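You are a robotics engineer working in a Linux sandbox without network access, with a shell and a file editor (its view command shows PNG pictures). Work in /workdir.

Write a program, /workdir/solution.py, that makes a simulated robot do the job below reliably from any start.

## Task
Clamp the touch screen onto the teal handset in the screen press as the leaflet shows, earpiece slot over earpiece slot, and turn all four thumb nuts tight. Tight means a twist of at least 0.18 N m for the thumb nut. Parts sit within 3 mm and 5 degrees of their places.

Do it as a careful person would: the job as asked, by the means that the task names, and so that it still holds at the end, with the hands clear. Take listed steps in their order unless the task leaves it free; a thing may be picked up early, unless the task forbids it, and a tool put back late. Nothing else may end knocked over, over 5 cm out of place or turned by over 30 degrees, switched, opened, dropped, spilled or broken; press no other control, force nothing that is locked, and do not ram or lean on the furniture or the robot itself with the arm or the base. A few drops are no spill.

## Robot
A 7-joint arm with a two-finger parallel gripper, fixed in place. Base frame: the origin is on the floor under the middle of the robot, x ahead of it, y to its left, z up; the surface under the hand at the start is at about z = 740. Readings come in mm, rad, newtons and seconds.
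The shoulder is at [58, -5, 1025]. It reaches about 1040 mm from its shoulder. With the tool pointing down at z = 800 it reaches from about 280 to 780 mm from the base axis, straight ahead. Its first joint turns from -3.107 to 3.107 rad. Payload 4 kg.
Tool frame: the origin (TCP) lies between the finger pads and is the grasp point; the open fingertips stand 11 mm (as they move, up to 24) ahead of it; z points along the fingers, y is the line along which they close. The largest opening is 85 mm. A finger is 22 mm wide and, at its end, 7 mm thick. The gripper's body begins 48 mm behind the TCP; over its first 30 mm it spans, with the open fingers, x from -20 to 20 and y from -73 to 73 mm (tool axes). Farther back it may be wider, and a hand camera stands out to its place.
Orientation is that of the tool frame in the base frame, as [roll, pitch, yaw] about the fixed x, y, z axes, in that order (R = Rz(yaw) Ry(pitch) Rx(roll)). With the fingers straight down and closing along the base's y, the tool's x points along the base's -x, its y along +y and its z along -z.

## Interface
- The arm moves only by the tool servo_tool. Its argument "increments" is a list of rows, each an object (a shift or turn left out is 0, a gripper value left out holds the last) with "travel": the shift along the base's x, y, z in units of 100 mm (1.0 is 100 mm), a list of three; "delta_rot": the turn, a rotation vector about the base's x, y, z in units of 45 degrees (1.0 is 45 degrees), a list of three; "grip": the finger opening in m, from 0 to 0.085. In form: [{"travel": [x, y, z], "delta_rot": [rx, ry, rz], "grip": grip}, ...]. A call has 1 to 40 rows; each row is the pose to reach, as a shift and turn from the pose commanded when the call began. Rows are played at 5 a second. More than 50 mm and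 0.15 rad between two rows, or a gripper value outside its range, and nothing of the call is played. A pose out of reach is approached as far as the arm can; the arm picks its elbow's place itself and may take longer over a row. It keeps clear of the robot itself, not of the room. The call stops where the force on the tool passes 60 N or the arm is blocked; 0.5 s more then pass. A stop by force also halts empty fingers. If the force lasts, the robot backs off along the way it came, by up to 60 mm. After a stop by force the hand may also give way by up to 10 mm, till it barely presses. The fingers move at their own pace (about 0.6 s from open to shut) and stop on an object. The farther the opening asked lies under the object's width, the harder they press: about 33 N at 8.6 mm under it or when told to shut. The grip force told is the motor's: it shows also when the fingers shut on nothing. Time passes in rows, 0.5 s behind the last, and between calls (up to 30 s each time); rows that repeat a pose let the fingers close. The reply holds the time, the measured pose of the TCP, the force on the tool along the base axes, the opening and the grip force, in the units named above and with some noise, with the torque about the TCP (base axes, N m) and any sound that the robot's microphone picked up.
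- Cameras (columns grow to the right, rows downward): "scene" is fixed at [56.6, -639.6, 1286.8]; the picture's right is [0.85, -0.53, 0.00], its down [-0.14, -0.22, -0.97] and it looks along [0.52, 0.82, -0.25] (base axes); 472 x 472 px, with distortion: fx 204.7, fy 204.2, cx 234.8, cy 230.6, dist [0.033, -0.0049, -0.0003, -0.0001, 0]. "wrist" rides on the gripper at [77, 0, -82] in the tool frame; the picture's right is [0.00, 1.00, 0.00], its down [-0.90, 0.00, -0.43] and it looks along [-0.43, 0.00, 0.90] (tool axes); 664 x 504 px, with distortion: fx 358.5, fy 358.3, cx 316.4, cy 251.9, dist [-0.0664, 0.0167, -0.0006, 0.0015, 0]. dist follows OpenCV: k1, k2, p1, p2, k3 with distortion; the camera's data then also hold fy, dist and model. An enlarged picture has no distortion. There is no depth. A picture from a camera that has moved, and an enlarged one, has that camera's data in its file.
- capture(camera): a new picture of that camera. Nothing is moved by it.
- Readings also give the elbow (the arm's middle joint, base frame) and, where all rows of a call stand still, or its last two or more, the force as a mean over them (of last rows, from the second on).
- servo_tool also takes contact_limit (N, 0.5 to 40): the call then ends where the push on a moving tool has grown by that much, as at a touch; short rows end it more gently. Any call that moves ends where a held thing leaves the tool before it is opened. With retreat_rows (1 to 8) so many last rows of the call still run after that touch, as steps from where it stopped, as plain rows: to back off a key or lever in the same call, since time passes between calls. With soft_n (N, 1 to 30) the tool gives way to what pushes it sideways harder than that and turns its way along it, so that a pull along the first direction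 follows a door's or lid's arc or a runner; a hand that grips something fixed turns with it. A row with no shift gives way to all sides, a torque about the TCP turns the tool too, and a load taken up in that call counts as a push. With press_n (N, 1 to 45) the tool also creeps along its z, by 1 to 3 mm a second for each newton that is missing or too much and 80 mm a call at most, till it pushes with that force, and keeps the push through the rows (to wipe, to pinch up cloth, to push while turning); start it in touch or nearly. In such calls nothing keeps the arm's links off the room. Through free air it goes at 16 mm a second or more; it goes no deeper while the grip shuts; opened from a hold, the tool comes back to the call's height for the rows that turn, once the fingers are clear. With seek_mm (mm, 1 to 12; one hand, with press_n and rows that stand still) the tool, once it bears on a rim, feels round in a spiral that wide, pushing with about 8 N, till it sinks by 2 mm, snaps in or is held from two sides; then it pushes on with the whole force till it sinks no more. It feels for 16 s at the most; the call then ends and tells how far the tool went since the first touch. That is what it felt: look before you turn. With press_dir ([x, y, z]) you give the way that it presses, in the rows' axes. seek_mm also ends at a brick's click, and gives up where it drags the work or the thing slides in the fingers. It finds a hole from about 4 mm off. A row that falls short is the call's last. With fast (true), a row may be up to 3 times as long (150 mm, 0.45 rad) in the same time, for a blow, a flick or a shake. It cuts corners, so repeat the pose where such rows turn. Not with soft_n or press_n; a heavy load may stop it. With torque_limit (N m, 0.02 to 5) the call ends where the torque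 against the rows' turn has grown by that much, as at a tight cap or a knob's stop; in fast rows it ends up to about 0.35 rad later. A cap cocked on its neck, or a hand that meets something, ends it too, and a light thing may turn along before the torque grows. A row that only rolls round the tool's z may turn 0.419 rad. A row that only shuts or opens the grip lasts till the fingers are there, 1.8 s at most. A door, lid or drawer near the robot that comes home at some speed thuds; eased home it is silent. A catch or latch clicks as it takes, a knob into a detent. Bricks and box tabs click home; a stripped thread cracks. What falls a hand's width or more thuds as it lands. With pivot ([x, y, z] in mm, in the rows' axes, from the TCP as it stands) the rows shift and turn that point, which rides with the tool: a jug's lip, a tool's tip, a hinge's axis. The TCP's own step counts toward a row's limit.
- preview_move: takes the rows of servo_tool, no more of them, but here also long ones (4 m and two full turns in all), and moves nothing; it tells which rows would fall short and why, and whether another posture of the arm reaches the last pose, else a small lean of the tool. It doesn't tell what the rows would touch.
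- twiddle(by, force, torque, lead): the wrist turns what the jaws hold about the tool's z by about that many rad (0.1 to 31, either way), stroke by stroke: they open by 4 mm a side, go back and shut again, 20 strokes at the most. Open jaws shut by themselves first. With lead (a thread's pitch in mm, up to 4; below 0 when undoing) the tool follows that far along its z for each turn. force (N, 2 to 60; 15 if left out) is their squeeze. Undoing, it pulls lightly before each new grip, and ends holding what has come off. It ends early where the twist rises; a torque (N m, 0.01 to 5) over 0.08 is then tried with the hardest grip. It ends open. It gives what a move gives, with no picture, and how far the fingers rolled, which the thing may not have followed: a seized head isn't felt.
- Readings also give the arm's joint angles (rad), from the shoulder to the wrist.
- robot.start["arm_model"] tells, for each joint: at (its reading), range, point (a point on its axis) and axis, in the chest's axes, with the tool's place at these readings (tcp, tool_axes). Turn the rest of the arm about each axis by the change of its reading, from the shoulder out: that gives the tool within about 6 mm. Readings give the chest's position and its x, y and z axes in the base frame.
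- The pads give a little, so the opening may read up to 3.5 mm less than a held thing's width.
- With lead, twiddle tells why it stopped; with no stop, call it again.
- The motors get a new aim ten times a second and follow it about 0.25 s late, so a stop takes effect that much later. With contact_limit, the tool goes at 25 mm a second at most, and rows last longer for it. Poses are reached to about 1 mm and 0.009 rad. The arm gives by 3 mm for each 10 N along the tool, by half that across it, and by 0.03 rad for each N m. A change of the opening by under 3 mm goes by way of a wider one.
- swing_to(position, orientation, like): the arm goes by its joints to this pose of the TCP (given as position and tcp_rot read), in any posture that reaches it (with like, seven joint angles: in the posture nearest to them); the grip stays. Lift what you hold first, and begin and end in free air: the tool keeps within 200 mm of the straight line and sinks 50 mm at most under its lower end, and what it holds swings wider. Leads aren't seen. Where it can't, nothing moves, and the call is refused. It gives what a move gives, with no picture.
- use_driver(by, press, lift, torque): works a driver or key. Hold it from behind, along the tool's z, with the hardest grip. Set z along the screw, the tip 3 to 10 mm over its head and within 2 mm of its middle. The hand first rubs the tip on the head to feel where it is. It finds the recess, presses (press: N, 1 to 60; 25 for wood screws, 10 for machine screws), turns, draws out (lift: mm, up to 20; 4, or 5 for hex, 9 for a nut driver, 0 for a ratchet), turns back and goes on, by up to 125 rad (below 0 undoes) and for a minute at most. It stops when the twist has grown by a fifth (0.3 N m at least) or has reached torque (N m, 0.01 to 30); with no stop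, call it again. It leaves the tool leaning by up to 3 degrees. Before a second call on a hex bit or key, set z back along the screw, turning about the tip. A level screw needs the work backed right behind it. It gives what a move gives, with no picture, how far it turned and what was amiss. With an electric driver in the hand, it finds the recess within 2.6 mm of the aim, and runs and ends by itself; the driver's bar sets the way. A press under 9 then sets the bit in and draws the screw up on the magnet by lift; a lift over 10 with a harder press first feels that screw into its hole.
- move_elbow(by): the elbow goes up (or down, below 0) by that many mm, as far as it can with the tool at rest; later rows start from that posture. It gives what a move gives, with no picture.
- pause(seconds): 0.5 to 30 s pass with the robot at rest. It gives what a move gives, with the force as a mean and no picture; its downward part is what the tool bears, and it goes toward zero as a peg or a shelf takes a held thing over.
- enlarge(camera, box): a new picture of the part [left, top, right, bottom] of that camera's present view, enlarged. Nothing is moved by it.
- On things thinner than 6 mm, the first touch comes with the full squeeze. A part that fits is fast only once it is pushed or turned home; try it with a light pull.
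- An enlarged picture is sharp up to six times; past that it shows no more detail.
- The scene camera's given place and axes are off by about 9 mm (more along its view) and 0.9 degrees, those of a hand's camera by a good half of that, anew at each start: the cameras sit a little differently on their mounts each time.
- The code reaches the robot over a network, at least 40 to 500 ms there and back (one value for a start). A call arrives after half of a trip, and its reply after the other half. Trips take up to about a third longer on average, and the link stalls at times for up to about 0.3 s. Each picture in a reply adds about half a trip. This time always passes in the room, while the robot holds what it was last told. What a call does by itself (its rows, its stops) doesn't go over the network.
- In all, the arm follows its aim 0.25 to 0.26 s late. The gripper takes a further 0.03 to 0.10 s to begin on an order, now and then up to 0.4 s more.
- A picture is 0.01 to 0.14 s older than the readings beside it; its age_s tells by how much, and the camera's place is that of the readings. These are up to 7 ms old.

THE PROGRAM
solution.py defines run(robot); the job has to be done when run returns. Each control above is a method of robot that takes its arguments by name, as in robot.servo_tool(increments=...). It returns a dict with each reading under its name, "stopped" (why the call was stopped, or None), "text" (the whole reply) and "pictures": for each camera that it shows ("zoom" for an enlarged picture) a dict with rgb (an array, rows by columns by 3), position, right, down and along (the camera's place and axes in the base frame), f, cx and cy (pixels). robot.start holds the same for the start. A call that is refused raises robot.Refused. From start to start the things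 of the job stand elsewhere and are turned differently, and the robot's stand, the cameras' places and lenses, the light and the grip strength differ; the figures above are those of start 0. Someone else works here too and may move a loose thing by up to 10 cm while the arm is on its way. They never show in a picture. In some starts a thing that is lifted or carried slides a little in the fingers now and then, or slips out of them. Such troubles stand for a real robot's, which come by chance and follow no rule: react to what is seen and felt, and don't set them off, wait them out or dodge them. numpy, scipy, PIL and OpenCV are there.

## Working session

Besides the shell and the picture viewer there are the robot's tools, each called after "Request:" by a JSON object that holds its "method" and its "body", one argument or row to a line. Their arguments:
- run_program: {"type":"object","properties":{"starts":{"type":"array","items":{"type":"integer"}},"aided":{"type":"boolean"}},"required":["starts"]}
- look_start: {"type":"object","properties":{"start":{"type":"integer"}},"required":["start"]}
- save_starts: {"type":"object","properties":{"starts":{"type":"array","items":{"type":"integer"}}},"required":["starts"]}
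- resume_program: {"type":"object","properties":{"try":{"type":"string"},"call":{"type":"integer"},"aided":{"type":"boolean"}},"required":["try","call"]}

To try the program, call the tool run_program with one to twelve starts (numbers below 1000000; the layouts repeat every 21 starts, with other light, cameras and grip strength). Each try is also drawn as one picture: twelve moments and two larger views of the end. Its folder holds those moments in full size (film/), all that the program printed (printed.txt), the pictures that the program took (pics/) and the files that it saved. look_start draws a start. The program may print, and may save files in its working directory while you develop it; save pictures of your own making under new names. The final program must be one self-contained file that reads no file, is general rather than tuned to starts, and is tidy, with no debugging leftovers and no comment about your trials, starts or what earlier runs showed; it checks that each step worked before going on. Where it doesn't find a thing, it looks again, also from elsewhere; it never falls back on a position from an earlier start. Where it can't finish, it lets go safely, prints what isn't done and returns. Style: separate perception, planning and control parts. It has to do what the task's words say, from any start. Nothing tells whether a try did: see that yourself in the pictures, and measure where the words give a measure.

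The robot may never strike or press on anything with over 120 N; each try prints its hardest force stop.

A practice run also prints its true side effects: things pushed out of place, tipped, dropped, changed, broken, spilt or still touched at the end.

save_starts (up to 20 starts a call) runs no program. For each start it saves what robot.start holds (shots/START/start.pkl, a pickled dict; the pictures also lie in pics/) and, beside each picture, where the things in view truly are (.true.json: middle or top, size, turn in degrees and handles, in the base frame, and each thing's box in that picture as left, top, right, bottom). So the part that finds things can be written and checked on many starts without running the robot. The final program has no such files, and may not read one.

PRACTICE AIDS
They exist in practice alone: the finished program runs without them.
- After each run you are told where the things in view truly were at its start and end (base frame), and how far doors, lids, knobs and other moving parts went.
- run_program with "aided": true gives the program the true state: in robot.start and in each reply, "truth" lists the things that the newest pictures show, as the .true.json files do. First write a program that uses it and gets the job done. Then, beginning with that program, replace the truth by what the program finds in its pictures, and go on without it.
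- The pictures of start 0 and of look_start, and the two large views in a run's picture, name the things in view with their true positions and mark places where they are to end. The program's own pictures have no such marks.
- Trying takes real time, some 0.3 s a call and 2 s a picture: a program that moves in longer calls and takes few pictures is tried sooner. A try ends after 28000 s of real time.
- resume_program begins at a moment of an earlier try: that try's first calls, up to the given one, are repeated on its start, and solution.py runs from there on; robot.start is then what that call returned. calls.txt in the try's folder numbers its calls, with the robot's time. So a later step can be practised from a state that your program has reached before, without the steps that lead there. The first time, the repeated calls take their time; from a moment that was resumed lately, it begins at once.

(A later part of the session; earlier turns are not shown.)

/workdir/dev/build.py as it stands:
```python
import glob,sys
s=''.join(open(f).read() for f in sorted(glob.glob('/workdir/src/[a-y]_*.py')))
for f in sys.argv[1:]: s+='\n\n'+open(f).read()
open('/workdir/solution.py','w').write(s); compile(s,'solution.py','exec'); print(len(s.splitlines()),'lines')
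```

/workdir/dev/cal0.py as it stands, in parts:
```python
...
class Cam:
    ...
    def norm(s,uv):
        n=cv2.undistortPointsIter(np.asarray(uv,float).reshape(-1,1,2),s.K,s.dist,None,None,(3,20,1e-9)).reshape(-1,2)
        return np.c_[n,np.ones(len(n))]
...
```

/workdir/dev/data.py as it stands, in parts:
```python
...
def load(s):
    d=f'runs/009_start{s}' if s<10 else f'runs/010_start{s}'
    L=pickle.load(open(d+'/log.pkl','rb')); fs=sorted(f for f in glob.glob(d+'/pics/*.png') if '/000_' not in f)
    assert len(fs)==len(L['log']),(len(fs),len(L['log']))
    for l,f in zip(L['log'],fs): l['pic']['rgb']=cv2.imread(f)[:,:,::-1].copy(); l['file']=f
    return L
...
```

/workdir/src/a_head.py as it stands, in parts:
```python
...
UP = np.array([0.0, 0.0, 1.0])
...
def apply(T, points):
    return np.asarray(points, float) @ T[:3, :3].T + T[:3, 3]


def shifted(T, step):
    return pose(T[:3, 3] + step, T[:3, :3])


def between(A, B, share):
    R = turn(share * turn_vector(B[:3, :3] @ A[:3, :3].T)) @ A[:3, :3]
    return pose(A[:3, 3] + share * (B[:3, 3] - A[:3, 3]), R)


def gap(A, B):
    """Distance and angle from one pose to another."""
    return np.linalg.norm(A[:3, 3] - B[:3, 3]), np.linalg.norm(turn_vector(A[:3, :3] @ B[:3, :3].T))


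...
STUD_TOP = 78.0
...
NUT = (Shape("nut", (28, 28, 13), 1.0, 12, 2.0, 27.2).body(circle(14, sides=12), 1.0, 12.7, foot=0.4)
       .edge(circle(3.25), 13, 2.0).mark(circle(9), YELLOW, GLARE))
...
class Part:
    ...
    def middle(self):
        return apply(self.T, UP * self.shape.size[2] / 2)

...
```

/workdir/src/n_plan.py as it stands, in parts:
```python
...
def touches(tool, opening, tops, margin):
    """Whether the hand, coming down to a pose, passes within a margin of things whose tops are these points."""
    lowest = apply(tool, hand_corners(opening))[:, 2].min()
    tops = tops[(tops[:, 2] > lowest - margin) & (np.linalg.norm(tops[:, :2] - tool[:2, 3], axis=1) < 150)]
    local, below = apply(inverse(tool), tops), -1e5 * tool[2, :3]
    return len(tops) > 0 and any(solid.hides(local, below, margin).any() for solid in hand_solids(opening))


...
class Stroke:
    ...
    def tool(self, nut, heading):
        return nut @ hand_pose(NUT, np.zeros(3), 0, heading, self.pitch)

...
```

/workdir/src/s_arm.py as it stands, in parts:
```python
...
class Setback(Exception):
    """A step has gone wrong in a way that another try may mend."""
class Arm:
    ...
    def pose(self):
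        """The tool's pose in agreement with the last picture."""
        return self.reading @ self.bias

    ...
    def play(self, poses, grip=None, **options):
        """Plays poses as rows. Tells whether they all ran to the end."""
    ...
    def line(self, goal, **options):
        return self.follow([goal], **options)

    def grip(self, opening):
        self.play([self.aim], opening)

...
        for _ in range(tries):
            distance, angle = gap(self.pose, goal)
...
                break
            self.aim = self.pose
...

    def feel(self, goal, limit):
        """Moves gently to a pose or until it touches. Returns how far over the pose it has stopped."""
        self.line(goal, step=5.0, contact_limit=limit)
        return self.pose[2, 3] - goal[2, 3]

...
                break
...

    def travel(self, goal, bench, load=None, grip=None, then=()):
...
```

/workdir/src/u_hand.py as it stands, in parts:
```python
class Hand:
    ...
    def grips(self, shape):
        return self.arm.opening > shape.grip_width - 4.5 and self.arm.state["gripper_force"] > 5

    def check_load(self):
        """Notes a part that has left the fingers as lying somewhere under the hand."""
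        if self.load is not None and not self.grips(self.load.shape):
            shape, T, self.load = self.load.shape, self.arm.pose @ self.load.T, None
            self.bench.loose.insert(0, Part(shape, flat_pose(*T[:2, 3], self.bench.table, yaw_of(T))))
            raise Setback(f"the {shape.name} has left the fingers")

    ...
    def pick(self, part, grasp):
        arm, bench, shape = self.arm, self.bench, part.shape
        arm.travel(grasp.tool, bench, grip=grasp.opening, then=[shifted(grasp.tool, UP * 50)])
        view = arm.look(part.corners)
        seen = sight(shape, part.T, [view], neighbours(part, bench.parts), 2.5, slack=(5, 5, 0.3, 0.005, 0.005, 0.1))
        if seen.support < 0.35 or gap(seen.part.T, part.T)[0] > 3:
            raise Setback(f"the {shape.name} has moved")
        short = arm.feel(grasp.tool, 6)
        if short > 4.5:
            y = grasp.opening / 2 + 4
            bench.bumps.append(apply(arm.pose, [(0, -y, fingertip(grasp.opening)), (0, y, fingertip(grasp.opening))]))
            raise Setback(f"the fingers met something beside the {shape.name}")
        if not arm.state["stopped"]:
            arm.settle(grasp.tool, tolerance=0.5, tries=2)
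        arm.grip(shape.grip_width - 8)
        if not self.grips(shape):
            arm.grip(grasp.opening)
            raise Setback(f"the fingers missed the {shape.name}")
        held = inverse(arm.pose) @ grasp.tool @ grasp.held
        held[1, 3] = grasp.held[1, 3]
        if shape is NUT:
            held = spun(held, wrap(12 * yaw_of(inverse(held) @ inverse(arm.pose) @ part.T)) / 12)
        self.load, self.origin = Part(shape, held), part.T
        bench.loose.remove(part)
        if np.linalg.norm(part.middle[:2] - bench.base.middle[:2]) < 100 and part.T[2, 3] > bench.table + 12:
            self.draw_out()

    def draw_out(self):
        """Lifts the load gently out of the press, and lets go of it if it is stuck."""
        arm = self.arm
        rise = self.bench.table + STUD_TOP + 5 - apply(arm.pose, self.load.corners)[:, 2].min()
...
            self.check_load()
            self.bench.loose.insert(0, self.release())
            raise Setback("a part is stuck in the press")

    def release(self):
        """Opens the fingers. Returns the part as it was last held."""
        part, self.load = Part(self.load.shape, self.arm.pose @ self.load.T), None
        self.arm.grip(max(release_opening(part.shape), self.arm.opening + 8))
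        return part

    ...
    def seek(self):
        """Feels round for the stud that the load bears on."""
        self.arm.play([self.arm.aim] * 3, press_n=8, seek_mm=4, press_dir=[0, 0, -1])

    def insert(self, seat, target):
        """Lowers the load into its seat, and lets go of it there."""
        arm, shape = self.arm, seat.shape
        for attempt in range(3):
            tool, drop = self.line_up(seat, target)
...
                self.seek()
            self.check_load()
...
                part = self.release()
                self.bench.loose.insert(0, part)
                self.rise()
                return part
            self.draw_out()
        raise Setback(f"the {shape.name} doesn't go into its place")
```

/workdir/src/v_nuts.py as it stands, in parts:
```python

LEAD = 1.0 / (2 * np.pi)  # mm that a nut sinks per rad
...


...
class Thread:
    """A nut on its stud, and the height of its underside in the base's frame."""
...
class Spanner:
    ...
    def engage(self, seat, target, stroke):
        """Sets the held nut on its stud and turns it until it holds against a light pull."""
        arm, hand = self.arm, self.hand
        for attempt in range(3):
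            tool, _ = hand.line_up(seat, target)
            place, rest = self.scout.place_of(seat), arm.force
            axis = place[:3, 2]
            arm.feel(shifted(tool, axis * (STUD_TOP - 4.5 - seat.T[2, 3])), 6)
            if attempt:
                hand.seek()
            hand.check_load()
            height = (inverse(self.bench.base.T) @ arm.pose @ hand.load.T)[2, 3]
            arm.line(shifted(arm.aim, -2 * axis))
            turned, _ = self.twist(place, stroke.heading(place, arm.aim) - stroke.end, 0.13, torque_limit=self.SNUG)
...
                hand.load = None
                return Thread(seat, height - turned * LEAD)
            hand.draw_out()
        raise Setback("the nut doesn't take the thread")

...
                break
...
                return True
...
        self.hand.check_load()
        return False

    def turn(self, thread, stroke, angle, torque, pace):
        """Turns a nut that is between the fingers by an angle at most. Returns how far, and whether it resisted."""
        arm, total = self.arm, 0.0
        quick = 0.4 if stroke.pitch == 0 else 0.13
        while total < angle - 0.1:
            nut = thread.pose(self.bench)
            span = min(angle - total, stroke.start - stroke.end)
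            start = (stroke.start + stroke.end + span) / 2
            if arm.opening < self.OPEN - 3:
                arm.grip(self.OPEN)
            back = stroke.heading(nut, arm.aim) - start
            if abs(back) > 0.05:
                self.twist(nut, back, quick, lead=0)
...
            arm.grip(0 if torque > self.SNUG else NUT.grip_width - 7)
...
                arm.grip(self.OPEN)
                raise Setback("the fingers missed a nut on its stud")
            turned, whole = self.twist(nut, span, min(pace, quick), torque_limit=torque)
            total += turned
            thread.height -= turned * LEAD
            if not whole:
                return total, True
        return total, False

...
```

```bash
cd /workdir && python3 - <<'E'
def sub(p,a,b):
    s=open(p).read(); assert s.count(a)==1,(p,a,s.count(a)); open(p,'w').write(s.replace(a,b))
sub('src/s_arm.py','''    def settle(self, goal, tolerance=0.35, tries=4):
        """Takes out what the servo leaves of the way to a pose."""
        for _ in range(tries):
            distance, angle = gap(self.pose, goal)
            if distance < tolerance and angle < 0.012:
                break
            self.aim = self.pose
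            self.play([between(self.aim, goal, min(1, 20 / max(distance, 1), 0.1 / max(angle, 0.01)))] * 2)
        self.aim = self.pose

    def feel(self, goal, limit):
        """Moves gently to a pose or until it touches. Returns how far over the pose it has stopped."""
        self.line(goal, step=5.0, contact_limit=limit)
        return self.pose[2, 3] - goal[2, 3]
''','''    def settle(self, goal, tolerance=0.35, tries=5):
        """Takes out what the servo leaves of the way to a pose, by halves, as its joints stick and slip."""
        for _ in range(tries):
            distance, angle = gap(self.pose, goal)
            if np.linalg.norm((self.pose - goal)[:3, 3] * (1, 1, 0.4)) < tolerance and angle < 0.012:
                break
            self.aim = self.pose
            self.line(between(self.aim, goal, 0.5 if distance < 2.5 else 1.0))
        self.aim = goal.copy() if gap(self.pose, goal)[0] < 2 else self.pose

    def feel(self, goal, limit):
        """Moves gently to a pose or until it touches. Returns how far over the pose it has stopped."""
        self.line(goal, step=5.0, contact_limit=limit)
        return self.pose[2, 3] - goal[2, 3]

    def lower(self, goal, limit, enough):
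        """Feels down until it is near enough over a pose, going on after touches that pass. Tells if it got there."""
        short = self.pose[2, 3] - goal[2, 3]
        for growth in (0, 2, 4, 4):
            last, short = short, self.feel(goal, limit + growth)
            if short < enough or (growth and last - short < 0.7):
                break
        return short < enough
''')
sub('src/u_hand.py','''        if np.linalg.norm(part.middle[:2] - bench.base.middle[:2]) < 100 and part.T[2, 3] > bench.table + 12:
            self.draw_out()

    def draw_out(self):
        """Lifts the load gently out of the press, and lets go of it if it is stuck."""
        arm = self.arm
        rise = self.bench.table + STUD_TOP + 5 - apply(arm.pose, self.load.corners)[:, 2].min()
        if rise > 0 and arm.feel(shifted(arm.aim, UP * rise), 10) < -3:
            self.check_load()
            self.bench.loose.insert(0, self.release())
            raise Setback("a part is stuck in the press")
''','''        if np.linalg.norm(part.middle[:2] - bench.base.middle[:2]) < 100 and part.T[2, 3] > bench.table + 12:
            self.draw_out()

    def draw_out(self):
        """Lifts the load gently out of the press, and lets go of it if it is stuck."""
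        arm = self.arm
        rise = self.bench.table + STUD_TOP + 5 - apply(arm.pose, self.load.corners)[:, 2].min()
        goal = shifted(arm.aim, UP * rise)
        if rise > 0 and not any(arm.feel(goal, 8) > -3 for _ in range(3)):
            self.check_load()
            self.bench.loose.insert(0, self.release())
            raise Setback("a part is stuck in the press")
''')
sub('src/u_hand.py','''            arm.feel(shifted(tool, -UP * (0 if drop else 1.2)), 8 if shape.round else 4)
            if shape.round and attempt and arm.pose[2, 3] - tool[2, 3] > 11:
                self.seek()
            self.check_load()
            if arm.pose[2, 3] - tool[2, 3] < (11 if shape.round else 2.5):
''','''            extra = 0 if drop else 1.0
            seated = arm.lower(shifted(tool, -UP * extra), 6 if shape.round else 4, extra + (4 if shape.round else 2.2))
            if shape.round and attempt and not seated:
                self.seek()
            self.check_load()
            if seated or (shape.round and arm.pose[2, 3] - tool[2, 3] < 11):
''')
sub('src/v_nuts.py','''            arm.play([shifted(arm.aim, 5 * axis)] * 4)
            holds = (arm.force - rest) @ axis < -2.5
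            hand.check_load()
            if holds:
                arm.line(shifted(arm.aim, -3 * axis))
                hand.load = None
                return Thread(seat, height - turned * LEAD)
            hand.draw_out()
        raise Setback("the nut doesn't take the thread")
''','''            if self.holds(axis, rest):
                hand.load = None
                return Thread(seat, height - turned * LEAD)
            hand.draw_out()
        raise Setback("the nut doesn't take the thread")

    def holds(self, axis, rest):
        """Whether the nut in the fingers stays on its stud under a light pull."""
        arm, start = self.arm, self.arm.pose
        for _ in range(6):
            pull = (rest - arm.force) @ axis
            if (arm.pose - start)[:3, 3] @ axis > 2.5:
                break
            if pull > 4:
                arm.line(shifted(arm.aim, -axis * pull / STIFFNESS))
                return True
            arm.line(shifted(arm.aim, axis * (6 - pull) / STIFFNESS))
        self.hand.check_load()
        return False
''')
sub('src/v_nuts.py','''LEAD = 1.0 / (2 * np.pi)  # mm that a nut sinks per rad
''','''LEAD = 1.0 / (2 * np.pi)  # mm that a nut sinks per rad
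STIFFNESS = 2.2  # N per mm that the arm gives along the tool
''')
sub('src/v_nuts.py','''            arm.line(stroke.tool(nut, start)) if gap(arm.aim, stroke.tool(nut, start))[0] > 1.5 else None
            arm.settle(stroke.tool(nut, start), tolerance=0.6, tries=2)
            arm.grip(0 if torque > self.SNUG else NUT.grip_width - 7)
            if not self.hand.grips(NUT) and arm.opening < NUT.grip_width - 4.5:
''','''            arm.settle(stroke.tool(nut, start), tolerance=0.6, tries=3)
            arm.grip(0 if torque > self.SNUG else NUT.grip_width - 7)
            if not self.hand.grips(NUT):
''')
E
python3 dev/build.py dev/trace.py
```

```text
1937 lines
```

Request:
{"method": "run_program", "body": {
  "starts": [2,0,7,13],
  "aided": true
}}

```text
start 2: the program ran to its end; ended at 1237 s after 745 calls; force stops 0; side effects: none; picture: runs/017_start2/film.png
truly, at the start (base frame, mm): press base middle [388.0, 457.0, 779.0], turned 134.0 degrees; alignment mould middle [656.0, 269.0, 759.0], turned 123.0 degrees; glued teal handset middle [95.0, 594.0, 756.0], turned -54.0 degrees; touch screen middle [28.0, 545.0, 754.0], turned -54.0 degrees; silicone pad middle [229.0, 692.0, 756.0], turned -54.0 degrees; pressure plate middle [162.0, 643.0, 758.0], turned -54.0 degrees; clamp bar middle [230.0, 347.0, 746.0], turned 27.0 degrees; clamp bar middle [362.0, 215.0, 751.0], turned 73.0 degrees; nylon collar middle [360.0, 115.0, 744.0], turned 77.0 degrees; nylon collar middle [441.0, 71.0, 748.0], turned 15.0 degrees; nylon collar middle [431.0, 318.0, 744.0], turned -134.0 degrees; nylon collar middle [552.0, 390.0, 749.0], turned 121.0 degrees; thumb nut middle [279.0, 197.0, 746.0], turned -133.0 degrees; thumb nut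 middle [516.0, 17.0, 747.0], turned 167.0 degrees; thumb nut middle [586.0, 446.0, 746.0], turned 11.0 degrees; thumb nut middle [581.0, 39.0, 746.0], turned -29.0 degrees
truly, at the end (base frame, mm): press base middle [387.0, 457.0, 779.0], turned 134.0 degrees; alignment mould middle [386.0, 457.0, 770.0], turned -46.0 degrees; glued teal handset middle [386.0, 458.0, 767.0], turned 134.0 degrees; touch screen middle [387.0, 457.0, 772.0], turned 134.0 degrees; silicone pad middle [386.0, 457.0, 776.0], turned -46.0 degrees; pressure plate middle [387.0, 458.0, 784.0], turned -46.0 degrees; clamp bar middle [360.0, 484.0, 795.0], turned -47.0 degrees; clamp bar middle [413.0, 429.0, 795.0], turned 134.0 degrees; nylon collar middle [450.0, 465.0, 806.0], turned -121.0 degrees; nylon collar middle [323.0, 449.0, 805.0], turned 118.0 degrees; thumb nut middle [398.0, 521.0, 816.0], turned -27.0 degrees; thumb nut middle [323.0, 449.0, 816.0], turned -9.0 degrees; thumb nut middle [375.0, 394.0, 816.0], turned -172.0 degrees; thumb nut middle [451.0, 465.0, 816.0], turned 147.0 degrees; leaflet middle [592.0, 640.0, 873.0], turned -45.0 degrees; layer parts board middle [123.0, 614.0, 746.0], turned -54.0 degrees
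146 In place: the mould on its pins.
176 In place: the handset in the mould.
206 In place: the screen in the mould.
236 In place: the pad in the mould.
261 In place: the plate in the mould.
289 In place: clamp bar 1.
314 In place: clamp bar 2.
335 In place: collar 1.
360 In place: collar 2.
388 In place: collar 3.
437 In place: collar 4.
479 In place: nut 1.
602 In place: nut 2.
731 In place: nut 3.
873 In place: nut 4.
1237 The screen is clamped and all four nuts are tight.

start 0: the program ran to its end; ended at 1648 s after 923 calls; force stops 0; side effects: none; picture: runs/017_start0/film.png
truly, at the start (base frame, mm): press base middle [586.0, 355.0, 779.0], turned -92.0 degrees; alignment mould middle [677.0, 125.0, 759.0], turned 175.0 degrees; glued teal handset middle [491.0, 620.0, 756.0], turned -92.0 degrees; touch screen middle [408.0, 623.0, 754.0], turned -92.0 degrees; silicone pad middle [657.0, 613.0, 756.0], turned -92.0 degrees; pressure plate middle [574.0, 616.0, 758.0], turned -92.0 degrees; clamp bar middle [421.0, 287.0, 746.0], turned -62.0 degrees; clamp bar middle [459.0, 93.0, 751.0], turned 89.0 degrees; nylon collar middle [415.0, -132.0, 744.0], turned -102.0 degrees; nylon collar middle [538.0, -2.0, 749.0], turned 169.0 degrees; nylon collar middle [474.0, 209.0, 748.0], turned 121.0 degrees; nylon collar middle [773.0, 235.0, 744.0], turned 27.0 degrees; thumb nut middle [529.0, -81.0, 746.0], turned 172.0 degrees; thumb nut middle [582.0, -84.0, 746.0], turned 135.0 degrees; thumb nut middle [664.0, -39.0, 751.0], turned 37.0 degrees; thumb nut middle [720.0, 17.0, 746.0], turned -144.0 degrees
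truly, at the end (base frame, mm): press base middle [586.0, 356.0, 779.0], turned -92.0 degrees; alignment mould middle [586.0, 357.0, 770.0], turned -91.0 degrees; glued teal handset middle [586.0, 357.0, 767.0], turned -91.0 degrees; touch screen middle [586.0, 357.0, 772.0], turned -91.0 degrees; silicone pad middle [586.0, 357.0, 776.0], turned -91.0 degrees; pressure plate middle [586.0, 357.0, 784.0], turned -91.0 degrees; clamp bar middle [585.0, 319.0, 795.0], turned -92.0 degrees; clamp bar middle [587.0, 395.0, 795.0], turned 88.0 degrees; nylon collar middle [639.0, 393.0, 805.0], turned 24.0 degrees; nylon collar middle [636.0, 317.0, 805.0], turned 97.0 degrees; nylon collar middle [533.0, 320.0, 806.0], turned 66.0 degrees; thumb nut middle [535.0, 396.0, 817.0], turned 114.0 degrees; thumb nut middle [637.0, 317.0, 816.0], turned -141.0 degrees; thumb nut middle [639.0, 393.0, 816.0], turned 100.0 degrees; thumb nut middle [533.0, 320.0, 817.0], turned 51.0 degrees; clamp parts board middle [525.0, 80.0, 742.0], turned -90.0 degrees
160 In place: the mould on its pins.
192 In place: the handset in the mould.
223 In place: the screen in the mould.
243 Setback: the fingers missed the pad.
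266 Setback: the pad has left the fingers.
273 The pad is not where it was expected; looking for it.
347 In place: the pad in the mould.
380 In place: the plate in the mould.
413 In place: clamp bar 1.
446 In place: clamp bar 2.
464 Setback: the collar has left the fingers.
470 The collar is not where it was expected; looking for it.
509 In place: collar 1.
541 Setback: the collar lies askew in the fingers.
585 In place: collar 2.
622 In place: collar 3.
652 In place: collar 4.
698 In place: nut 1.
833 In place: nut 2.
970 In place: nut 3.
1138 In place: nut 4.
1648 The screen is clamped and all four nuts are tight.

start 7: the program ran to its end; ended at 1417 s after 883 calls; force stops 0; side effects: none; picture: runs/017_start7/film.png
truly, at the start (base frame, mm): press base middle [463.0, 484.0, 781.0], turned -144.0 degrees; alignment mould middle [679.0, 351.0, 759.0], turned 86.0 degrees; glued teal handset middle [111.0, 652.0, 756.0], turned -52.0 degrees; touch screen middle [46.0, 600.0, 754.0], turned -52.0 degrees; silicone pad middle [241.0, 755.0, 756.0], turned -52.0 degrees; pressure plate middle [176.0, 703.0, 758.0], turned -52.0 degrees; clamp bar middle [394.0, 276.0, 751.0], turned -36.0 degrees; clamp bar middle [468.0, 289.0, 751.0], turned -45.0 degrees; nylon collar middle [650.0, 133.0, 744.0], turned -41.0 degrees; nylon collar middle [550.0, 17.0, 744.0], turned -4.0 degrees; nylon collar middle [595.0, 240.0, 749.0], turned -99.0 degrees; thumb nut middle [358.0, 364.0, 746.0], turned 40.0 degrees; thumb nut middle [465.0, 167.0, 751.0], turned -31.0 degrees; thumb nut middle [397.0, 170.0, 746.0], turned -27.0 degrees; thumb nut middle [266.0, 317.0, 746.0], turned -59.0 degrees; layer parts board middle [138.0, 673.0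, 746.0], turned -52.0 degrees
truly, at the end (base frame, mm): press base middle [466.0, 483.0, 781.0], turned -145.0 degrees; alignment mould middle [467.0, 483.0, 772.0], turned 34.0 degrees; glued teal handset middle [467.0, 483.0, 768.0], turned -146.0 degrees; touch screen middle [466.0, 482.0, 773.0], turned -146.0 degrees; silicone pad middle [466.0, 483.0, 778.0], turned -146.0 degrees; pressure plate middle [467.0, 483.0, 786.0], turned -146.0 degrees; clamp bar middle [435.0, 462.0, 797.0], turned 34.0 degrees; clamp bar middle [497.0, 505.0, 797.0], turned 35.0 degrees; nylon collar middle [405.0, 505.0, 806.0], turned 6.0 degrees; nylon collar middle [527.0, 462.0, 808.0], turned 39.0 degrees; nylon collar middle [468.0, 547.0, 807.0], turned 87.0 degrees; nylon collar middle [464.0, 419.0, 808.0], turned -64.0 degrees; thumb nut middle [526.0, 462.0, 819.0], turned 42.0 degrees; thumb nut middle [464.0, 419.0, 819.0], turned 96.0 degrees; thumb nut middle [467.0, 548.0, 818.0], turned -113.0 degrees; thumb nut middle [405.0, 504.0, 817.0], turned 136.0 degrees
141 In place: the mould on its pins.
168 In place: the handset in the mould.
201 In place: the screen in the mould.
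232 In place: the pad in the mould.
251 Setback: the plate has left the fingers.
255 The plate is not where it was expected; looking for it.
291 In place: the plate in the mould.
320 In place: clamp bar 1.
357 In place: clamp bar 2.
380 In place: collar 1.
412 In place: collar 2.
442 In place: collar 3.
468 In place: collar 4.
507 In place: nut 1.
633 In place: nut 2.
741 In place: nut 3.
878 In place: nut 4.
1417 The screen is clamped and all four nuts are tight.

start 13: the program ran to its end; ended at 1758 s after 1117 calls; force stops 0; side effects: none; picture: runs/017_start13/film.png
truly, at the start (base frame, mm): press base middle [423.0, 572.0, 779.0], turned -105.0 degrees; alignment mould middle [646.0, 405.0, 759.0], turned -45.0 degrees; glued teal handset middle [146.0, 682.0, 756.0], turned -38.0 degrees; touch screen middle [95.0, 617.0, 754.0], turned -38.0 degrees; silicone pad middle [247.0, 814.0, 756.0], turned -38.0 degrees; pressure plate middle [196.0, 748.0, 758.0], turned -38.0 degrees; clamp bar middle [548.0, 377.0, 751.0], turned -162.0 degrees; clamp bar middle [459.0, 265.0, 751.0], turned -20.0 degrees; nylon collar middle [384.0, 382.0, 744.0], turned 60.0 degrees; nylon collar middle [696.0, 218.0, 744.0], turned -100.0 degrees; nylon collar middle [342.0, 428.0, 744.0], turned -70.0 degrees; nylon collar middle [631.0, 568.0, 744.0], turned -2.0 degrees; thumb nut middle [560.0, 135.0, 749.0], turned -135.0 degrees; thumb nut middle [569.0, 268.0, 751.0], turned 110.0 degrees; thumb nut middle [723.0, 299.0, 749.0], turned 141.0 degrees; thumb nut middle [455.0, 153.0, 746.0], turned -137.0 degrees
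truly, at the end (base frame, mm): press base middle [425.0, 571.0, 779.0], turned -106.0 degrees; alignment mould middle [424.0, 571.0, 770.0], turned 74.0 degrees; glued teal handset middle [425.0, 571.0, 767.0], turned -106.0 degrees; touch screen middle [424.0, 571.0, 772.0], turned -106.0 degrees; silicone pad middle [424.0, 571.0, 776.0], turned 74.0 degrees; pressure plate middle [424.0, 571.0, 784.0], turned -106.0 degrees; clamp bar middle [434.0, 607.0, 796.0], turned 74.0 degrees; clamp bar middle [414.0, 534.0, 799.0], turned -105.0 degrees; nylon collar middle [465.0, 521.0, 803.0], turned 63.0 degrees; nylon collar middle [365.0, 548.0, 817.0], turned -45.0 degrees; nylon collar middle [485.0, 594.0, 807.0], turned 138.0 degrees; thumb nut middle [385.0, 622.0, 816.0], turned -57.0 degrees; thumb nut middle [464.0, 520.0, 815.0], turned -89.0 degrees; thumb nut middle [329.0, 376.0, 746.0], turned 25.0 degrees; thumb nut middle [485.0, 593.0, 818.0], turned 106.0 degrees; clamp parts board middle [562.0, 322.0, 742.0], turned -45.0 degrees
148 In place: the mould on its pins.
172 In place: the handset in the mould.
201 In place: the screen in the mould.
265 Setback: the pad has left the fingers.
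269 The pad is not where it was expected; looking for it.
305 In place: the pad in the mould.
333 In place: the plate in the mould.
365 In place: clamp bar 1.
398 In place: clamp bar 2.
425 In place: collar 1.
451 In place: collar 2.
480 In place: collar 3.
509 In place: collar 4.
544 In place: nut 1.
751 Setback: the press is not where it was.
804 In place: nut 2.
959 In place: nut 3.
1181 In place: nut 4.
1315 Setback: the fingers missed a nut on its stud.
1372 Setback: the fingers missed a nut on its stud.
1415 Setback: the fingers missed a nut on its stud.
1452 Setback: the fingers missed a nut on its stud.
1494 Setback: the fingers missed a nut on its stud.
1537 Setback: the fingers missed a nut on its stud.
1578 Setback: the fingers missed a nut on its stud.
1624 Setback: the fingers missed a nut on its stud.
1666 Setback: the fingers missed a nut on its stud.
1708 Setback: the fingers missed a nut on its stud.
1754 Setback: the fingers missed a nut on its stud.
1754 Stopping: a step has failed too often.
1758 Not done: tightening the nuts.
```

```bash
cd /workdir; for s in 2 0 7; do echo == $s; grep "tightened\|engaged" runs/017_start$s/trace.txt | tr -s ' ' | tr '\n' ';' ; echo; done; awk '/=== state.*tighten/{f=1} f' runs/017_start2/trace.txt | grep -v "fit \|look\|settle" | sed 's/tighten\/tighten/t/; s/STOP.*/STOP/' | cut -c1-140 | tail -70
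```

```text
== 2
 engaged at 76.10; engaged at 75.81; engaged at 75.60; engaged at 75.60; tightened nut 1 by 1.80 height 70.91 False; tightened nut 2 by 1.79 height 70.91 False; tightened nut 3 by 1.80 height 70.91 False; tightened nut 4 by 1.80 height 70.91 False; tightened nut 1 by 1.80 height 70.63 False; tightened nut 2 by 1.80 height 70.63 False; tightened nut 3 by 1.80 height 70.63 False; tightened nut 4 by 1.81 height 70.63 False; tightened nut 1 by 0.62 height 70.53 True; tightened nut 2 by 1.79 height 70.34 False; tightened nut 3 by 1.80 height 70.34 False; tightened nut 4 by 1.80 height 70.34 False; tightened nut 1 by 0.04 height 70.52 True; tightened nut 2 by 0.23 height 70.31 True; tightened nut 3 by 1.72 height 70.07 True; tightened nut 4 by 1.29 height 70.13 True; tightened nut 1 by 0.21 height 70.49 True; tightened nut 2 by 0.39 height 70.24 True; tightened nut 3 by 0.05 height 70.06 True; tightened nut 4 by 0.39 height 70.07 True;
== 0
 engaged at 75.38; engaged at 75.36; engaged at 77.18; engaged at 75.09; tightened nut 1 by 1.80 height 70.91 False; tightened nut 2 by 1.80 height 70.91 False; tightened nut 3 by 1.80 height 71.53 False; tightened nut 4 by 1.80 height 70.91 False; tightened nut 1 by 1.80 height 70.63 False; tightened nut 2 by 1.80 height 70.63 False; tightened nut 3 by 1.06 height 71.37 True; tightened nut 4 by 1.80 height 70.63 False; tightened nut 1 by 1.80 height 70.34 False; tightened nut 2 by 1.80 height 70.34 False; tightened nut 3 by 0.16 height 71.34 True; tightened nut 4 by 1.80 height 70.34 False; tightened nut 1 by 1.80 height 70.05 False; tightened nut 2 by 0.81 height 70.21 True; tightened nut 3 by 0.16 height 71.32 True; tightened nut 4 by 1.80 height 70.05 False; tightened nut 1 by 1.79 height 69.77 False; tightened nut 2 by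 0.03 height 70.21 True; tightened nut 3 by 0.16 height 71.29 True; tightened nut 4 by 1.80 height 69.77 False; tightened nut 1 by 1.07 height 69.60 True; tightened nut 2 by 0.04 height 70.20 True; tightened nut 3 by 0.16 height 71.26 True; tightened nut 4 by 0.17 height 69.74 True; tightened nut 1 by 0.33 height 69.54 True; tightened nut 2 by 0.02 height 70.20 True; tightened nut 3 by 0.16 height 71.24 True; tightened nut 4 by 0.21 height 69.71 True;
== 7
 engaged at 75.72; engaged at 74.44; engaged at 76.07; engaged at 75.50; tightened nut 1 by 1.80 height 70.91 False; tightened nut 2 by 1.80 height 70.91 False; tightened nut 3 by 1.80 height 70.91 False; tightened nut 4 by 1.80 height 70.91 False; tightened nut 1 by 1.80 height 70.63 False; tightened nut 2 by 1.80 height 70.63 False; tightened nut 3 by 1.80 height 70.63 False; tightened nut 4 by 1.80 height 70.63 False; tightened nut 1 by 1.79 height 70.34 False; tightened nut 2 by 1.81 height 70.34 False; tightened nut 3 by 1.80 height 70.34 False; tightened nut 4 by 1.79 height 70.34 False; tightened nut 1 by 1.22 height 70.15 True; tightened nut 2 by 1.80 height 70.05 False; tightened nut 3 by 1.21 height 70.15 True; tightened nut 4 by 1.47 height 70.11 True; tightened nut 1 by 0.44 height 70.08 True; tightened nut 2 by 1.80 height 69.77 False; tightened nut 3 by 0.55 height 70.06 True; tightened nut 4 by 0.01 height 70.11 True; tightened nut 1 by 0.44 height 70.01 True; tightened nut 2 by 1.80 height 69.48 False; tightened nut 3 by 0.04 height 70.06 True; tightened nut 4 by 0.02 height 70.10 True; tightened nut 1 by 0.43 height 69.94 True; tightened nut 2 by 1.80 height 69.19 False; tightened nut 3 by 0.06 height 70.05 True; tightened nut 4 by 0.01 height 70.10 True; tightened nut 1 by 0.44 height 69.87 True; tightened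 nut 2 by 0.30 height 69.15 True; tightened nut 3 by 0.04 height 70.04 True; tightened nut 4 by 0.01 height 70.10 True;
 676 1138.9 let_go/rise/travel            r2 [397.92 521.8  869.35] y5 F [ 0.4 -0.7  0. ] Mz -0.02 w 38.8 gf 0.1  
       tightened nut 4 by 1.80 height 70.34 False
 677 1142.7 t/travel        r16 [323.66 448.5  868.35] y111 F [-0.3  0.2 -0.1] Mz 0.04 w 38.8 gf 0.2  
 679 1145.1 t/feel          r8 [321.4  449.75 835.69] y111 F [ 0.2  0.3 -1.5] Mz 0.01 w 38.8 gf 0.0  
 683 1148.4 tighten/turn/grip             r1 [322.5  449.75 836.49] y111 F [1.55 1.18 0.31] Mz -0.03 w 27.1 gf 42.5  
 684 1149.4 tighten/turn/twist            r24 [322.6  449.36 836.39] y109 F [0.9 0.1 0.1] Mz 0.11 w 26.9 gf 42.6 STOP
       twist 0.04 of 1.80 False
 685 1150.8 tighten/let_go/grip           r1 [322.6  449.36 836.39] y109 F [ 0.23 -0.02 -0.12] Mz -0.03 w 37.8 gf 0.0  
 686 1151.8 let_go/rise/travel            r2 [322.6  449.46 868.89] y109 F [ 0.8 -0.4 -0.4] Mz 0.02 w 37.8 gf 0.0  
       tightened nut 1 by 0.04 height 70.52 True
 687 1153.6 t/travel        r6 [449.11 467.4  869.69] y102 F [ 0.8  0.5 -0.4] Mz 0.0 w 37.8 gf 0.0  
 689 1156.1 t/feel          r8 [451.03 464.84 834.66] y102 F [0.3 0.2 0.6] Mz -0.01 w 37.8 gf 0.1  
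 692 1158.9 tighten/turn/grip             r1 [450.73 465.44 835.56] y102 F [0.29 0.28 0.26] Mz -0.04 w 27.6 gf 43.1  
 693 1160.8 tighten/turn/twist            r24 [450.7  465.49 834.66] y88 F [ 0.5 -0.3  0.3] Mz -0.09 w 25.8 gf 42.7 STOP
       twist 0.23 of 1.80 False
 694 1161.7 tighten/let_go/grip           r1 [450.6  465.59 834.76] y88 F [ 0.27  0.06 -0.07] Mz 0.02 w 38.9 gf 0.0  
 695 1162.7 let_go/rise/travel            r2 [450.7  465.99 869.56] y88 F [-0.5 -0.2 -1. ] Mz 0.0 w 38.9 gf 0.0  
       tightened nut 2 by 0.23 height 70.31 True
 696 1164.3 t/travel        r5 [374.63 393.34 868.96] y103 F [0.8 0.2 0.2] Mz -0.01 w 38.9 gf 0.0  
 698 1166.7 t/feel          r8 [375.01 393.78 834.7 ] y103 F [-0.2 -0.6 -0.8] Mz 0.01 w 38.9 gf 0.1  
 699 1167.7 tighten/turn/grip             r1 [375.11 393.78 834.8 ] y103 F [0.14 0.03 0.11] Mz -0.02 w 27.9 gf 43.2  
 700 1172.9 tighten/turn/twist            r24 [375.61 393.78 834.2 ] y4 F [-0.3  0.2 -0.7] Mz -0.07 w 27.9 gf 42.9 STOP
       twist 1.72 of 1.80 False
 701 1173.9 tighten/let_go/grip           r1 [375.61 393.88 834.3 ] y4 F [ 0.2  -0.23 -0.26] Mz 0.01 w 38.6 gf 0.1  
 702 1174.9 let_go/rise/travel            r2 [375.81 394.08 869.8 ] y4 F [ 0.6 -0.1 -0.9] Mz 0.0 w 38.6 gf 0.1  
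       tightened nut 3 by 1.72 height 70.07 True
 703 1178.7 t/travel        r16 [397.1  520.26 869.3 ] y109 F [ 0.4 -0.2 -0.2] Mz 0.01 w 38.6 gf 0.1  
 705 1181.1 t/feel          r8 [398.13 521.56 835.52] y109 F [0.2 1.  0.2] Mz 0.02 w 38.6 gf 0.0  
 706 1182.1 tighten/turn/grip             r1 [397.83 521.56 835.82] y109 F [-0.66 -0.12  0.36] Mz 0.02 w 28.1 gf 42.6  
 707 1189.2 tighten/turn/twist            r24 [398.99 521.55 835.62] y35 F [ 1.  -1.7  0.7] Mz -0.2 w 28.1 gf 43.1 STOP
       twist 1.29 of 1.80 False
 708 1190.2 tighten/let_go/grip           r1 [398.89 521.64 835.72] y35 F [ 0.43 -0.01 -0.24] Mz 0.02 w 37.5 gf 0.0  
 709 1191.2 let_go/rise/travel            r2 [398.89 521.84 869.82] y35 F [-0.5  0.2  0. ] Mz 0.0 w 37.5 gf 0.0  
       tightened nut 4 by 1.29 height 70.13 True
 710 1194.2 t/travel        r12 [322.34 449.35 869.72] y111 F [-0.8 -0.2 -0.2] Mz 0.07 w 37.5 gf 0.1  
 712 1196.6 t/feel          r8 [322.2  449.19 834.79] y111 F [0.7 0.4 0.1] Mz -0.02 w 37.5 gf 0.0  
 713 1197.6 tighten/turn/grip             r1 [322.6  449.39 834.99] y111 F [0.66 0.66 0.1 ] Mz 0.07 w 26.2 gf 43.1  
 714 1199.0 tighten/turn/twist            r24 [322.68 449.63 834.99] y99 F [ 0.3  0.3 -0.6] Mz 0.11 w 26.2 gf 43.3 STOP
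       twist 0.21 of 1.80 False
 715 1200.0 tighten/let_go/grip           r1 [322.68 449.63 835.09] y99 F [ 0.32  0.19 -0.09] Mz -0.01 w 38.5 gf 0.2  
 716 1201.0 let_go/rise/travel            r2 [321.78 449.74 868.99] y99 F [ 0.6  0.5 -0.1] Mz 0.02 w 38.5 gf 0.1  
       tightened nut 1 by 0.21 height 70.49 True
 717 1202.8 t/travel        r6 [449.88 465.42 868.49] y101 F [ 0.   0.3 -0.4] Mz 0.0 w 38.5 gf 0.1  
 719 1205.2 t/feel          r8 [449.59 466.63 835.76] y102 F [-0.1 -0.9  0.3] Mz -0.01 w 38.5 gf 0.1  
 721 1207.1 tighten/turn/grip             r1 [450.29 466.44 836.17] y102 F [-0.29 -0.43  0.75] Mz -0.01 w 27.7 gf 42.9  
 722 1209.8 tighten/turn/twist            r24 [450.54 466.69 835.87] y79 F [0.2 0.1 0.7] Mz -0.13 w 25.8 gf 42.5 STOP
       twist 0.39 of 1.80 False
 723 1210.8 tighten/let_go/grip           r1 [450.54 466.59 835.77] y79 F [ 0.19  0.   -0.12] Mz 0.0 w 38.1 gf 0.0  
 724 1211.9 let_go/rise/travel            r2 [449.54 466.19 869.37] y79 F [ 0.5 -0.5  0.3] Mz -0.01 w 38.1 gf 0.0  
       tightened nut 2 by 0.39 height 70.24 True
 725 1213.5 t/travel        r5 [374.59 394.33 869.27] y103 F [ 0.2  0.9 -0.6] Mz 0.0 w 38.1 gf 0.0  
 727 1215.9 t/feel          r8 [375.18 393.09 834.66] y103 F [ 0.1 -0.9 -0.7] Mz -0.01 w 38.1 gf 0.1  
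 731 1219.4 tighten/turn/grip             r1 [375.28 392.99 835.76] y103 F [ 1.4  -0.1   0.41] Mz 0.05 w 27.6 gf 42.8  
 732 1220.4 tighten/turn/twist            r24 [374.96 394.   835.36] y100 F [ 1.5  1.3 -0.3] Mz -0.03 w 27.9 gf 42.6 STOP
       twist 0.05 of 1.80 False
 733 1221.3 tighten/let_go/grip           r1 [374.87 393.8  835.36] y100 F [ 0.1   0.46 -0.17] Mz -0.01 w 37.6 gf 0.0  
 734 1222.3 let_go/rise/travel            r2 [374.47 392.3  868.66] y100 F [-0.2 -0.4  0.2] Mz 0.01 w 37.6 gf 0.1  
       tightened nut 3 by 0.05 height 70.06 True
 735 1224.2 t/travel        r6 [397.42 519.38 869.26] y109 F [ 0.2 -0.1  0.5] Mz -0.02 w 37.6 gf 0.0  
 737 1226.6 t/feel          r8 [398.38 521.9  834.71] y109 F [ 0.7 -0.5  0.4] Mz 0.01 w 37.6 gf 0.0  
 740 1229.1 tighten/turn/grip             r1 [397.78 521.1  835.  ] y109 F [-0.05 -0.25  0.06] Mz -0.05 w 27.4 gf 42.8  
 741 1232.3 tighten/turn/twist            r24 [398.02 521.3  834.3 ] y86 F [ 0.1  0.7 -0.5] Mz -0.15 w 26.0 gf 42.9 STOP
       twist 0.39 of 1.80 False
 742 1233.2 tighten/let_go/grip           r1 [398.12 521.4  834.6 ] y87 F [-0.22 -0.26 -0.15] Mz 0.02 w 37.6 gf 0.1  
 743 1234.2 let_go/rise/travel            r2 [398.22 520.9  868.9 ] y87 F [-0.1  0.   0.5] Mz 0.04 w 37.6 gf 0.1  
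       tightened nut 4 by 0.39 height 70.07 True
 744 1235.0 free_hand/rise/travel         r1 [398.22 521.   868.7 ] y87 F [-0.23  0.01  0.02] Mz 0.02 w 37.6 gf 0.1  
 745 1236.6 stand_clear/travel            r5 [342.91 435.75 961.1 ] y57 F [ 0.  -0.6  0.8] Mz -0.03 w 37.6 gf 0.0  
>>> The screen is clamped and all four nuts are tight.
cpu 64.640762629
```

```bash
cd /workdir && grep -n "=== state\|>>>" runs/017_start13/trace.txt | sed -n 20,50p; awk '/=== state.*nut 1/{f=1} /=== state.*nut 3/{f=0} f' runs/017_start13/trace.txt | grep -v "look\|settle" | sed 's/STOP.*/STOP/' | cut -c1-150 | head -90
```

```text
425:>>> In place: collar 1.
427:=== state 303 collar 2
461:>>> In place: collar 2.
463:=== state 327 collar 3
497:>>> In place: collar 3.
499:=== state 351 collar 4
532:>>> In place: collar 4.
534:=== state 374 nut 1
568:>>> In place: nut 1.
661:=== state 464 nut 2
680:=== state 479 nut 2
702:>>> Setback: the press is not where it was.
709:=== state 497 nut 2
750:>>> In place: nut 2.
816:=== state 572 nut 3
853:>>> In place: nut 3.
948:=== state 667 nut 4
967:=== state 682 nut 4
1003:>>> In place: nut 4.
1088:>>> Setback: the fingers missed a nut on its stud.
1092:=== state 772 tighten
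1134:>>> Setback: the fingers missed a nut on its stud.
1136:=== state 804 tighten
1180:>>> Setback: the fingers missed a nut on its stud.
1182:=== state 838 tighten
1225:>>> Setback: the fingers missed a nut on its stud.
1227:=== state 871 tighten
1271:>>> Setback: the fingers missed a nut on its stud.
1273:=== state 905 tighten
1320:>>> Setback: the fingers missed a nut on its stud.
1322:=== state 942 tighten
=== state 374 nut 1
 375  513.2 inspect/views_from/travel     r11 [513.22 308.   865.62] y28 F [-0.2 -0.3  0.1] Mz 0.02 w 85.2 gf 0.1  
 377  514.9 inspect/views_from/travel     r5 [569.47 201.08 865.73] y28 F [-0.1 -0.6 -0.1] Mz 0.01 w 85.2 gf 0.1  
       examine nut at [568.95 267.9  745.54] yaw -10.0 tilt 0.0 moved [-0.56 -0.11  0.77] sup 0.72 lik 1.00
       grasp nut polar [ 27.76 575.16 771.32   7.28   0.     0.  ] open 40 cost 0.3 held [-0.    0.   25.78 -0.01 -0.01 -0.  ]
 379  518.2 pick/travel                   r9 [569.69 267.16 819.96] y35 F [-0.7  0.8  0.3] Mz -0.02 w 39.9 gf 0.0  
       fit nut pick moved [ 0.03 -0.01  0.01 -0.05  0.01 -0.11] sup 0.71 n 164
 381  521.2 pick/feel                     r11 [568.8  266.34 771.86] y35 F [ 0.1 -0.6  0.2] Mz 0.03 w 39.9 gf 0.0  
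 384  524.3 pick/grip                     r1 [569.2  267.24 771.36] y35 F [-0.24  0.11  0.65] Mz 0.02 w 25.8 gf 25.8  
 385  529.1 line_up/carry/travel          r21 [464.47 521.53 870.36] y154 F [-0.5  0.   0. ] Mz -0.03 w 25.8 gf 25.6  
       fit nut engage/line_up/measure_load moved [-0.35  0.08  0.21 -0.06 -0.02 -7.68] sup 0.71 n 110
       fit nut engage/line_up/measure_load moved [-3.34  0.86 -2.69  0.37  2.7  -7.55] sup 0.65 n 113
       fit nut engage/line_up/measure_load moved [-4.55  1.1  -1.89  1.67 10.96 -7.16] sup 0.66 n 113
       fit nut engage/line_up/measure_load moved [-3.39  1.21 -1.34  5.96 19.58 -5.98] sup 0.42 n 120
       fit base engage/line_up/track_press moved [-0.37 -0.34 -0.01  0.   -0.    0.12] sup 0.62 n 188
 388  530.8 engage/line_up                r2 [463.63 521.11 845.68] y154 F [-0.6 -0.1 -0.8] Mz 0.0 w 25.8 gf 25.3  
       lined up: off [ 0.24  0.2  10.05] goal z 836.1 drop 0.0
 391  533.5 engage/feel                   r3 [463.32 521.22 844.48] y154 F [0.7 0.5 0.2] Mz 0.02 w 25.8 gf 25.3 STOP
 392  534.5 engage                        r2 [463.13 521.02 842.58] y154 F [ 0.1 -0.3 -1.4] Mz -0.05 w 25.8 gf 25.4  
 393  541.3 engage/twist                  r31 [463.7  519.04 841.58] y-65 F [-0.2 -4.4 -1.3] Mz 0.03 w 25.8 gf 25.2  
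       twist 3.84 of 3.83 True
 394  542.3 engage/holds                  r2 [463.7  519.04 841.58] y-65 F [ 1.8 -4.3 -3.9] Mz 0.02 w 25.8 gf 25.4  
 395  543.3 engage/holds                  r2 [463.7  519.04 841.58] y-65 F [ 1.7 -2.2 -6.1] Mz 0.03 w 25.8 gf 25.7  
 396  544.3 engage/holds                  r2 [463.7  519.14 841.58] y-65 F [ 1.9 -3.3 -3.7] Mz 0.0 w 25.8 gf 25.0  
       engaged at 78.74
>>> In place: nut 1.
 397  545.7 run_down/turn/grip            r1 [463.7  519.14 841.78] y-65 F [ 0.25 -0.15 -0.22] Mz -0.02 w 38.1 gf 0.1  
 398  550.3 run_down/turn/twist           r12 [463.24 520.84 844.68] y170 F [ 0.2 -1.   0.4] Mz -0.01 w 38.1 gf 0.1  
       twist -4.10 of -4.10 True
 402  554.8 run_down/turn/grip            r1 [464.04 520.53 844.48] y170 F [-1.11 -2.49  0.63] Mz 0.0 w 27.3 gf 25.9  
 403  559.2 run_down/turn/twist           r12 [463.4  520.75 843.38] y-66 F [-1.1 -4.6  0.3] Mz 0.02 w 26.0 gf 22.4  
       twist 4.11 of 4.10 True
 404  561.1 run_down/turn/grip            r1 [463.4  520.75 843.38] y-66 F [-0.28 -0.09 -0.1 ] Mz -0.04 w 38.5 gf 0.1  
 405  565.5 run_down/turn/twist           r12 [463.14 522.33 842.78] y170 F [-0.2  0.3 -0.8] Mz 0.0 w 38.5 gf 0.0  
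       twist -4.10 of -4.10 True
 406  567.0 run_down/turn/grip            r1 [463.24 520.64 842.88] y170 F [-1.58 -3.95  0.82] Mz -0.06 w 27.1 gf 25.0  
 407  571.3 run_down/turn/twist           r12 [463.81 520.05 841.98] y-65 F [-0.9 -4.2  0.2] Mz 0.01 w 26.1 gf 22.5  
       twist 4.10 of 4.10 True
 408  572.7 run_down/turn/grip            r1 [463.8  520.04 842.08] y-65 F [ 0.16 -0.16 -0.29] Mz 0.01 w 38.4 gf 0.0  
 409  577.1 run_down/turn/twist           r12 [462.84 521.73 842.68] y170 F [ 0.2 -0.2 -0.2] Mz 0.0 w 38.4 gf 0.0  
       twist -4.10 of -4.10 True
 410  578.6 run_down/turn/grip            r1 [462.94 520.63 843.08] y169 F [-0.69 -2.5   0.51] Mz -0.01 w 27.2 gf 25.7  
 411  583.0 run_down/turn/twist           r12 [463.9  519.54 842.18] y-66 F [-1.2 -5.7  1.1] Mz -0.03 w 26.0 gf 22.1  
       twist 4.11 of 4.10 True
 412  584.8 run_down/turn/grip            r1 [463.9  519.64 842.38] y-66 F [ 0.03  0.09 -0.14] Mz 0.01 w 38.5 gf 0.0  
 413  589.1 run_down/turn/twist           r12 [463.24 521.23 842.68] y170 F [-0.6 -0.1  0.9] Mz -0.02 w 38.5 gf 0.1  
       twist -4.10 of -4.10 True
 416  592.4 run_down/turn/grip            r1 [463.24 520.64 842.18] y170 F [-0.78 -2.79  0.53] Mz 0.0 w 27.3 gf 25.2  
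 417  596.7 run_down/turn/twist           r12 [463.7  519.84 841.28] y-65 F [-0.6 -4.8  0.7] Mz 0.0 w 25.8 gf 22.5  
       twist 4.11 of 4.10 True
 418  598.1 run_down/turn/grip            r1 [463.7  520.05 841.48] y-66 F [-0.05 -0.43  0.03] Mz -0.02 w 38.3 gf 0.1  
 419  602.6 run_down/turn/twist           r12 [463.74 520.74 840.88] y170 F [-0.3 -0.8 -0.5] Mz 0.02 w 38.3 gf 0.0  
       twist -4.10 of -4.10 True
 421  605.1 run_down/turn/grip            r1 [463.44 520.73 841.78] y170 F [-0.77 -2.03  0.57] Mz -0.02 w 27.4 gf 25.0  
 422  609.4 run_down/turn/twist           r12 [464.11 519.94 840.78] y-65 F [-1.2 -3.5  3. ] Mz 0.06 w 25.5 gf 22.6  
       twist 4.10 of 4.10 True
 423  610.9 run_down/turn/grip            r1 [464.11 519.84 840.78] y-65 F [-0.43  0.1   0.13] Mz 0.0 w 38.6 gf 0.0  
 424  615.2 run_down/turn/twist           r12 [464.34 522.13 840.78] y170 F [-0.6 -0.9 -0.2] Mz 0.01 w 38.6 gf 0.0  
       twist -4.10 of -4.10 True
 427  618.4 run_down/turn/grip            r1 [463.04 520.74 840.28] y170 F [-0.67 -2.28  0.41] Mz 0.0 w 27.3 gf 24.7  
 428  622.7 run_down/turn/twist           r12 [464.   519.84 839.88] y-66 F [ 0.2 -6.1  0.6] Mz -0.01 w 26.0 gf 22.7  
       twist 4.11 of 4.10 True
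 429  624.1 run_down/turn/grip            r1 [464.   519.84 839.98] y-66 F [-0.18 -0.3   0.24] Mz -0.02 w 38.3 gf 0.1  
 430  628.6 run_down/turn/twist           r12 [463.64 521.33 839.48] y170 F [ 0.6  0.5 -0.8] Mz 0.0 w 38.3 gf 0.1  
       twist -4.10 of -4.10 True
 433  631.7 run_down/turn/grip            r1 [463.34 520.43 839.68] y170 F [-0.86 -2.48  0.44] Mz -0.04 w 27.2 gf 25.6  
 434  636.1 run_down/turn/twist           r12 [463.9  519.64 838.78] y-65 F [ 2.1 -4.2  0. ] Mz 0.03 w 26.4 gf 22.1  
       twist 4.11 of 4.10 True
 435  637.9 run_down/turn/grip            r1 [463.8  519.84 838.98] y-66 F [ 0.21 -0.57 -0.25] Mz 0.01 w 38.5 gf 0.1  
 436  642.5 run_down/turn/twist           r12 [463.24 523.14 839.28] y170 F [ 1.3  0.5 -0.3] Mz 0.0 w 38.5 gf 0.1  
       twist -4.10 of -4.10 True
 439  645.6 run_down/turn/grip            r1 [463.34 520.64 839.68] y170 F [ 0.07 -1.46  0.49] Mz -0.04 w 27.2 gf 25.2  
 440  649.9 run_down/turn/twist           r12 [464.8  518.04 838.98] y-65 F [ 0.5 -4.9 -0.8] Mz -0.01 w 26.0 gf 22.3  
       twist 4.11 of 4.10 True
 441  651.3 run_down/turn/grip            r1 [464.7  518.14 839.18] y-66 F [-0.15 -0.37 -0.19] Mz 0.01 w 38.9 gf 0.0  
 442  655.6 run_down/turn/twist           r12 [462.64 520.94 838.18] y170 F [0.2 0.6 0.7] Mz 0.01 w 38.9 gf 0.1  
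       twist -4.10 of -4.10 True
 444  658.1 run_down/turn/grip            r1 [463.24 520.73 838.98] y170 F [-0.82 -2.38  0.15] Mz -0.05 w 27.2 gf 24.7  
 445  662.5 run_down/turn/twist           r12 [464.1  519.74 838.08] y-65 F [ 0.7 -6.1  0.1] Mz 0.03 w 25.8 gf 22.5  
       twist 4.11 of 4.10 True
 446  664.4 run_down/turn/grip            r1 [464.   519.84 838.18] y-66 F [-0.12 -0.34  0.2 ] Mz 0.01 w 38.3 gf 0.1  
 447  668.8 run_down/turn/twist           r12 [463.54 521.83 838.08] y170 F [-0.7 -0.5  0. ] Mz -0.03 w 38.3 gf 0.1  
       twist -4.10 of -4.10 True
 448  670.3 run_down/turn/grip            r1 [463.44 520.83 838.08] y170 F [-0.87 -2.31  0.52] Mz -0.02 w 27.2 gf 25.7  
 449  676.0 run_down/turn/twist           r12 [464.4  520.05 837.28] y-65 F [ 1.2 -3.2 -0.4] Mz 0.03 w 25.9 gf 21.7  
       twist 4.11 of 4.10 True
 450  677.9 run_down/turn/grip            r1 [464.3  520.05 837.38] y-66 F [ 0.27 -0.22 -0.13] Mz -0.01 w 38.2 gf 0.0  
 451  682.3 run_down/turn/twist           r12 [463.44 521.73 837.18] y170 F [-0.3 -0.3  0.1] Mz 0.01 w 38.2 gf 0.0  
       twist -4.11 of -4.10 True
 452  683.8 run_down/turn/grip            r1 [463.24 520.73 837.08] y170 F [-0.77 -2.28  0.55] Mz -0.03 w 27.1 gf 24.9  
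```

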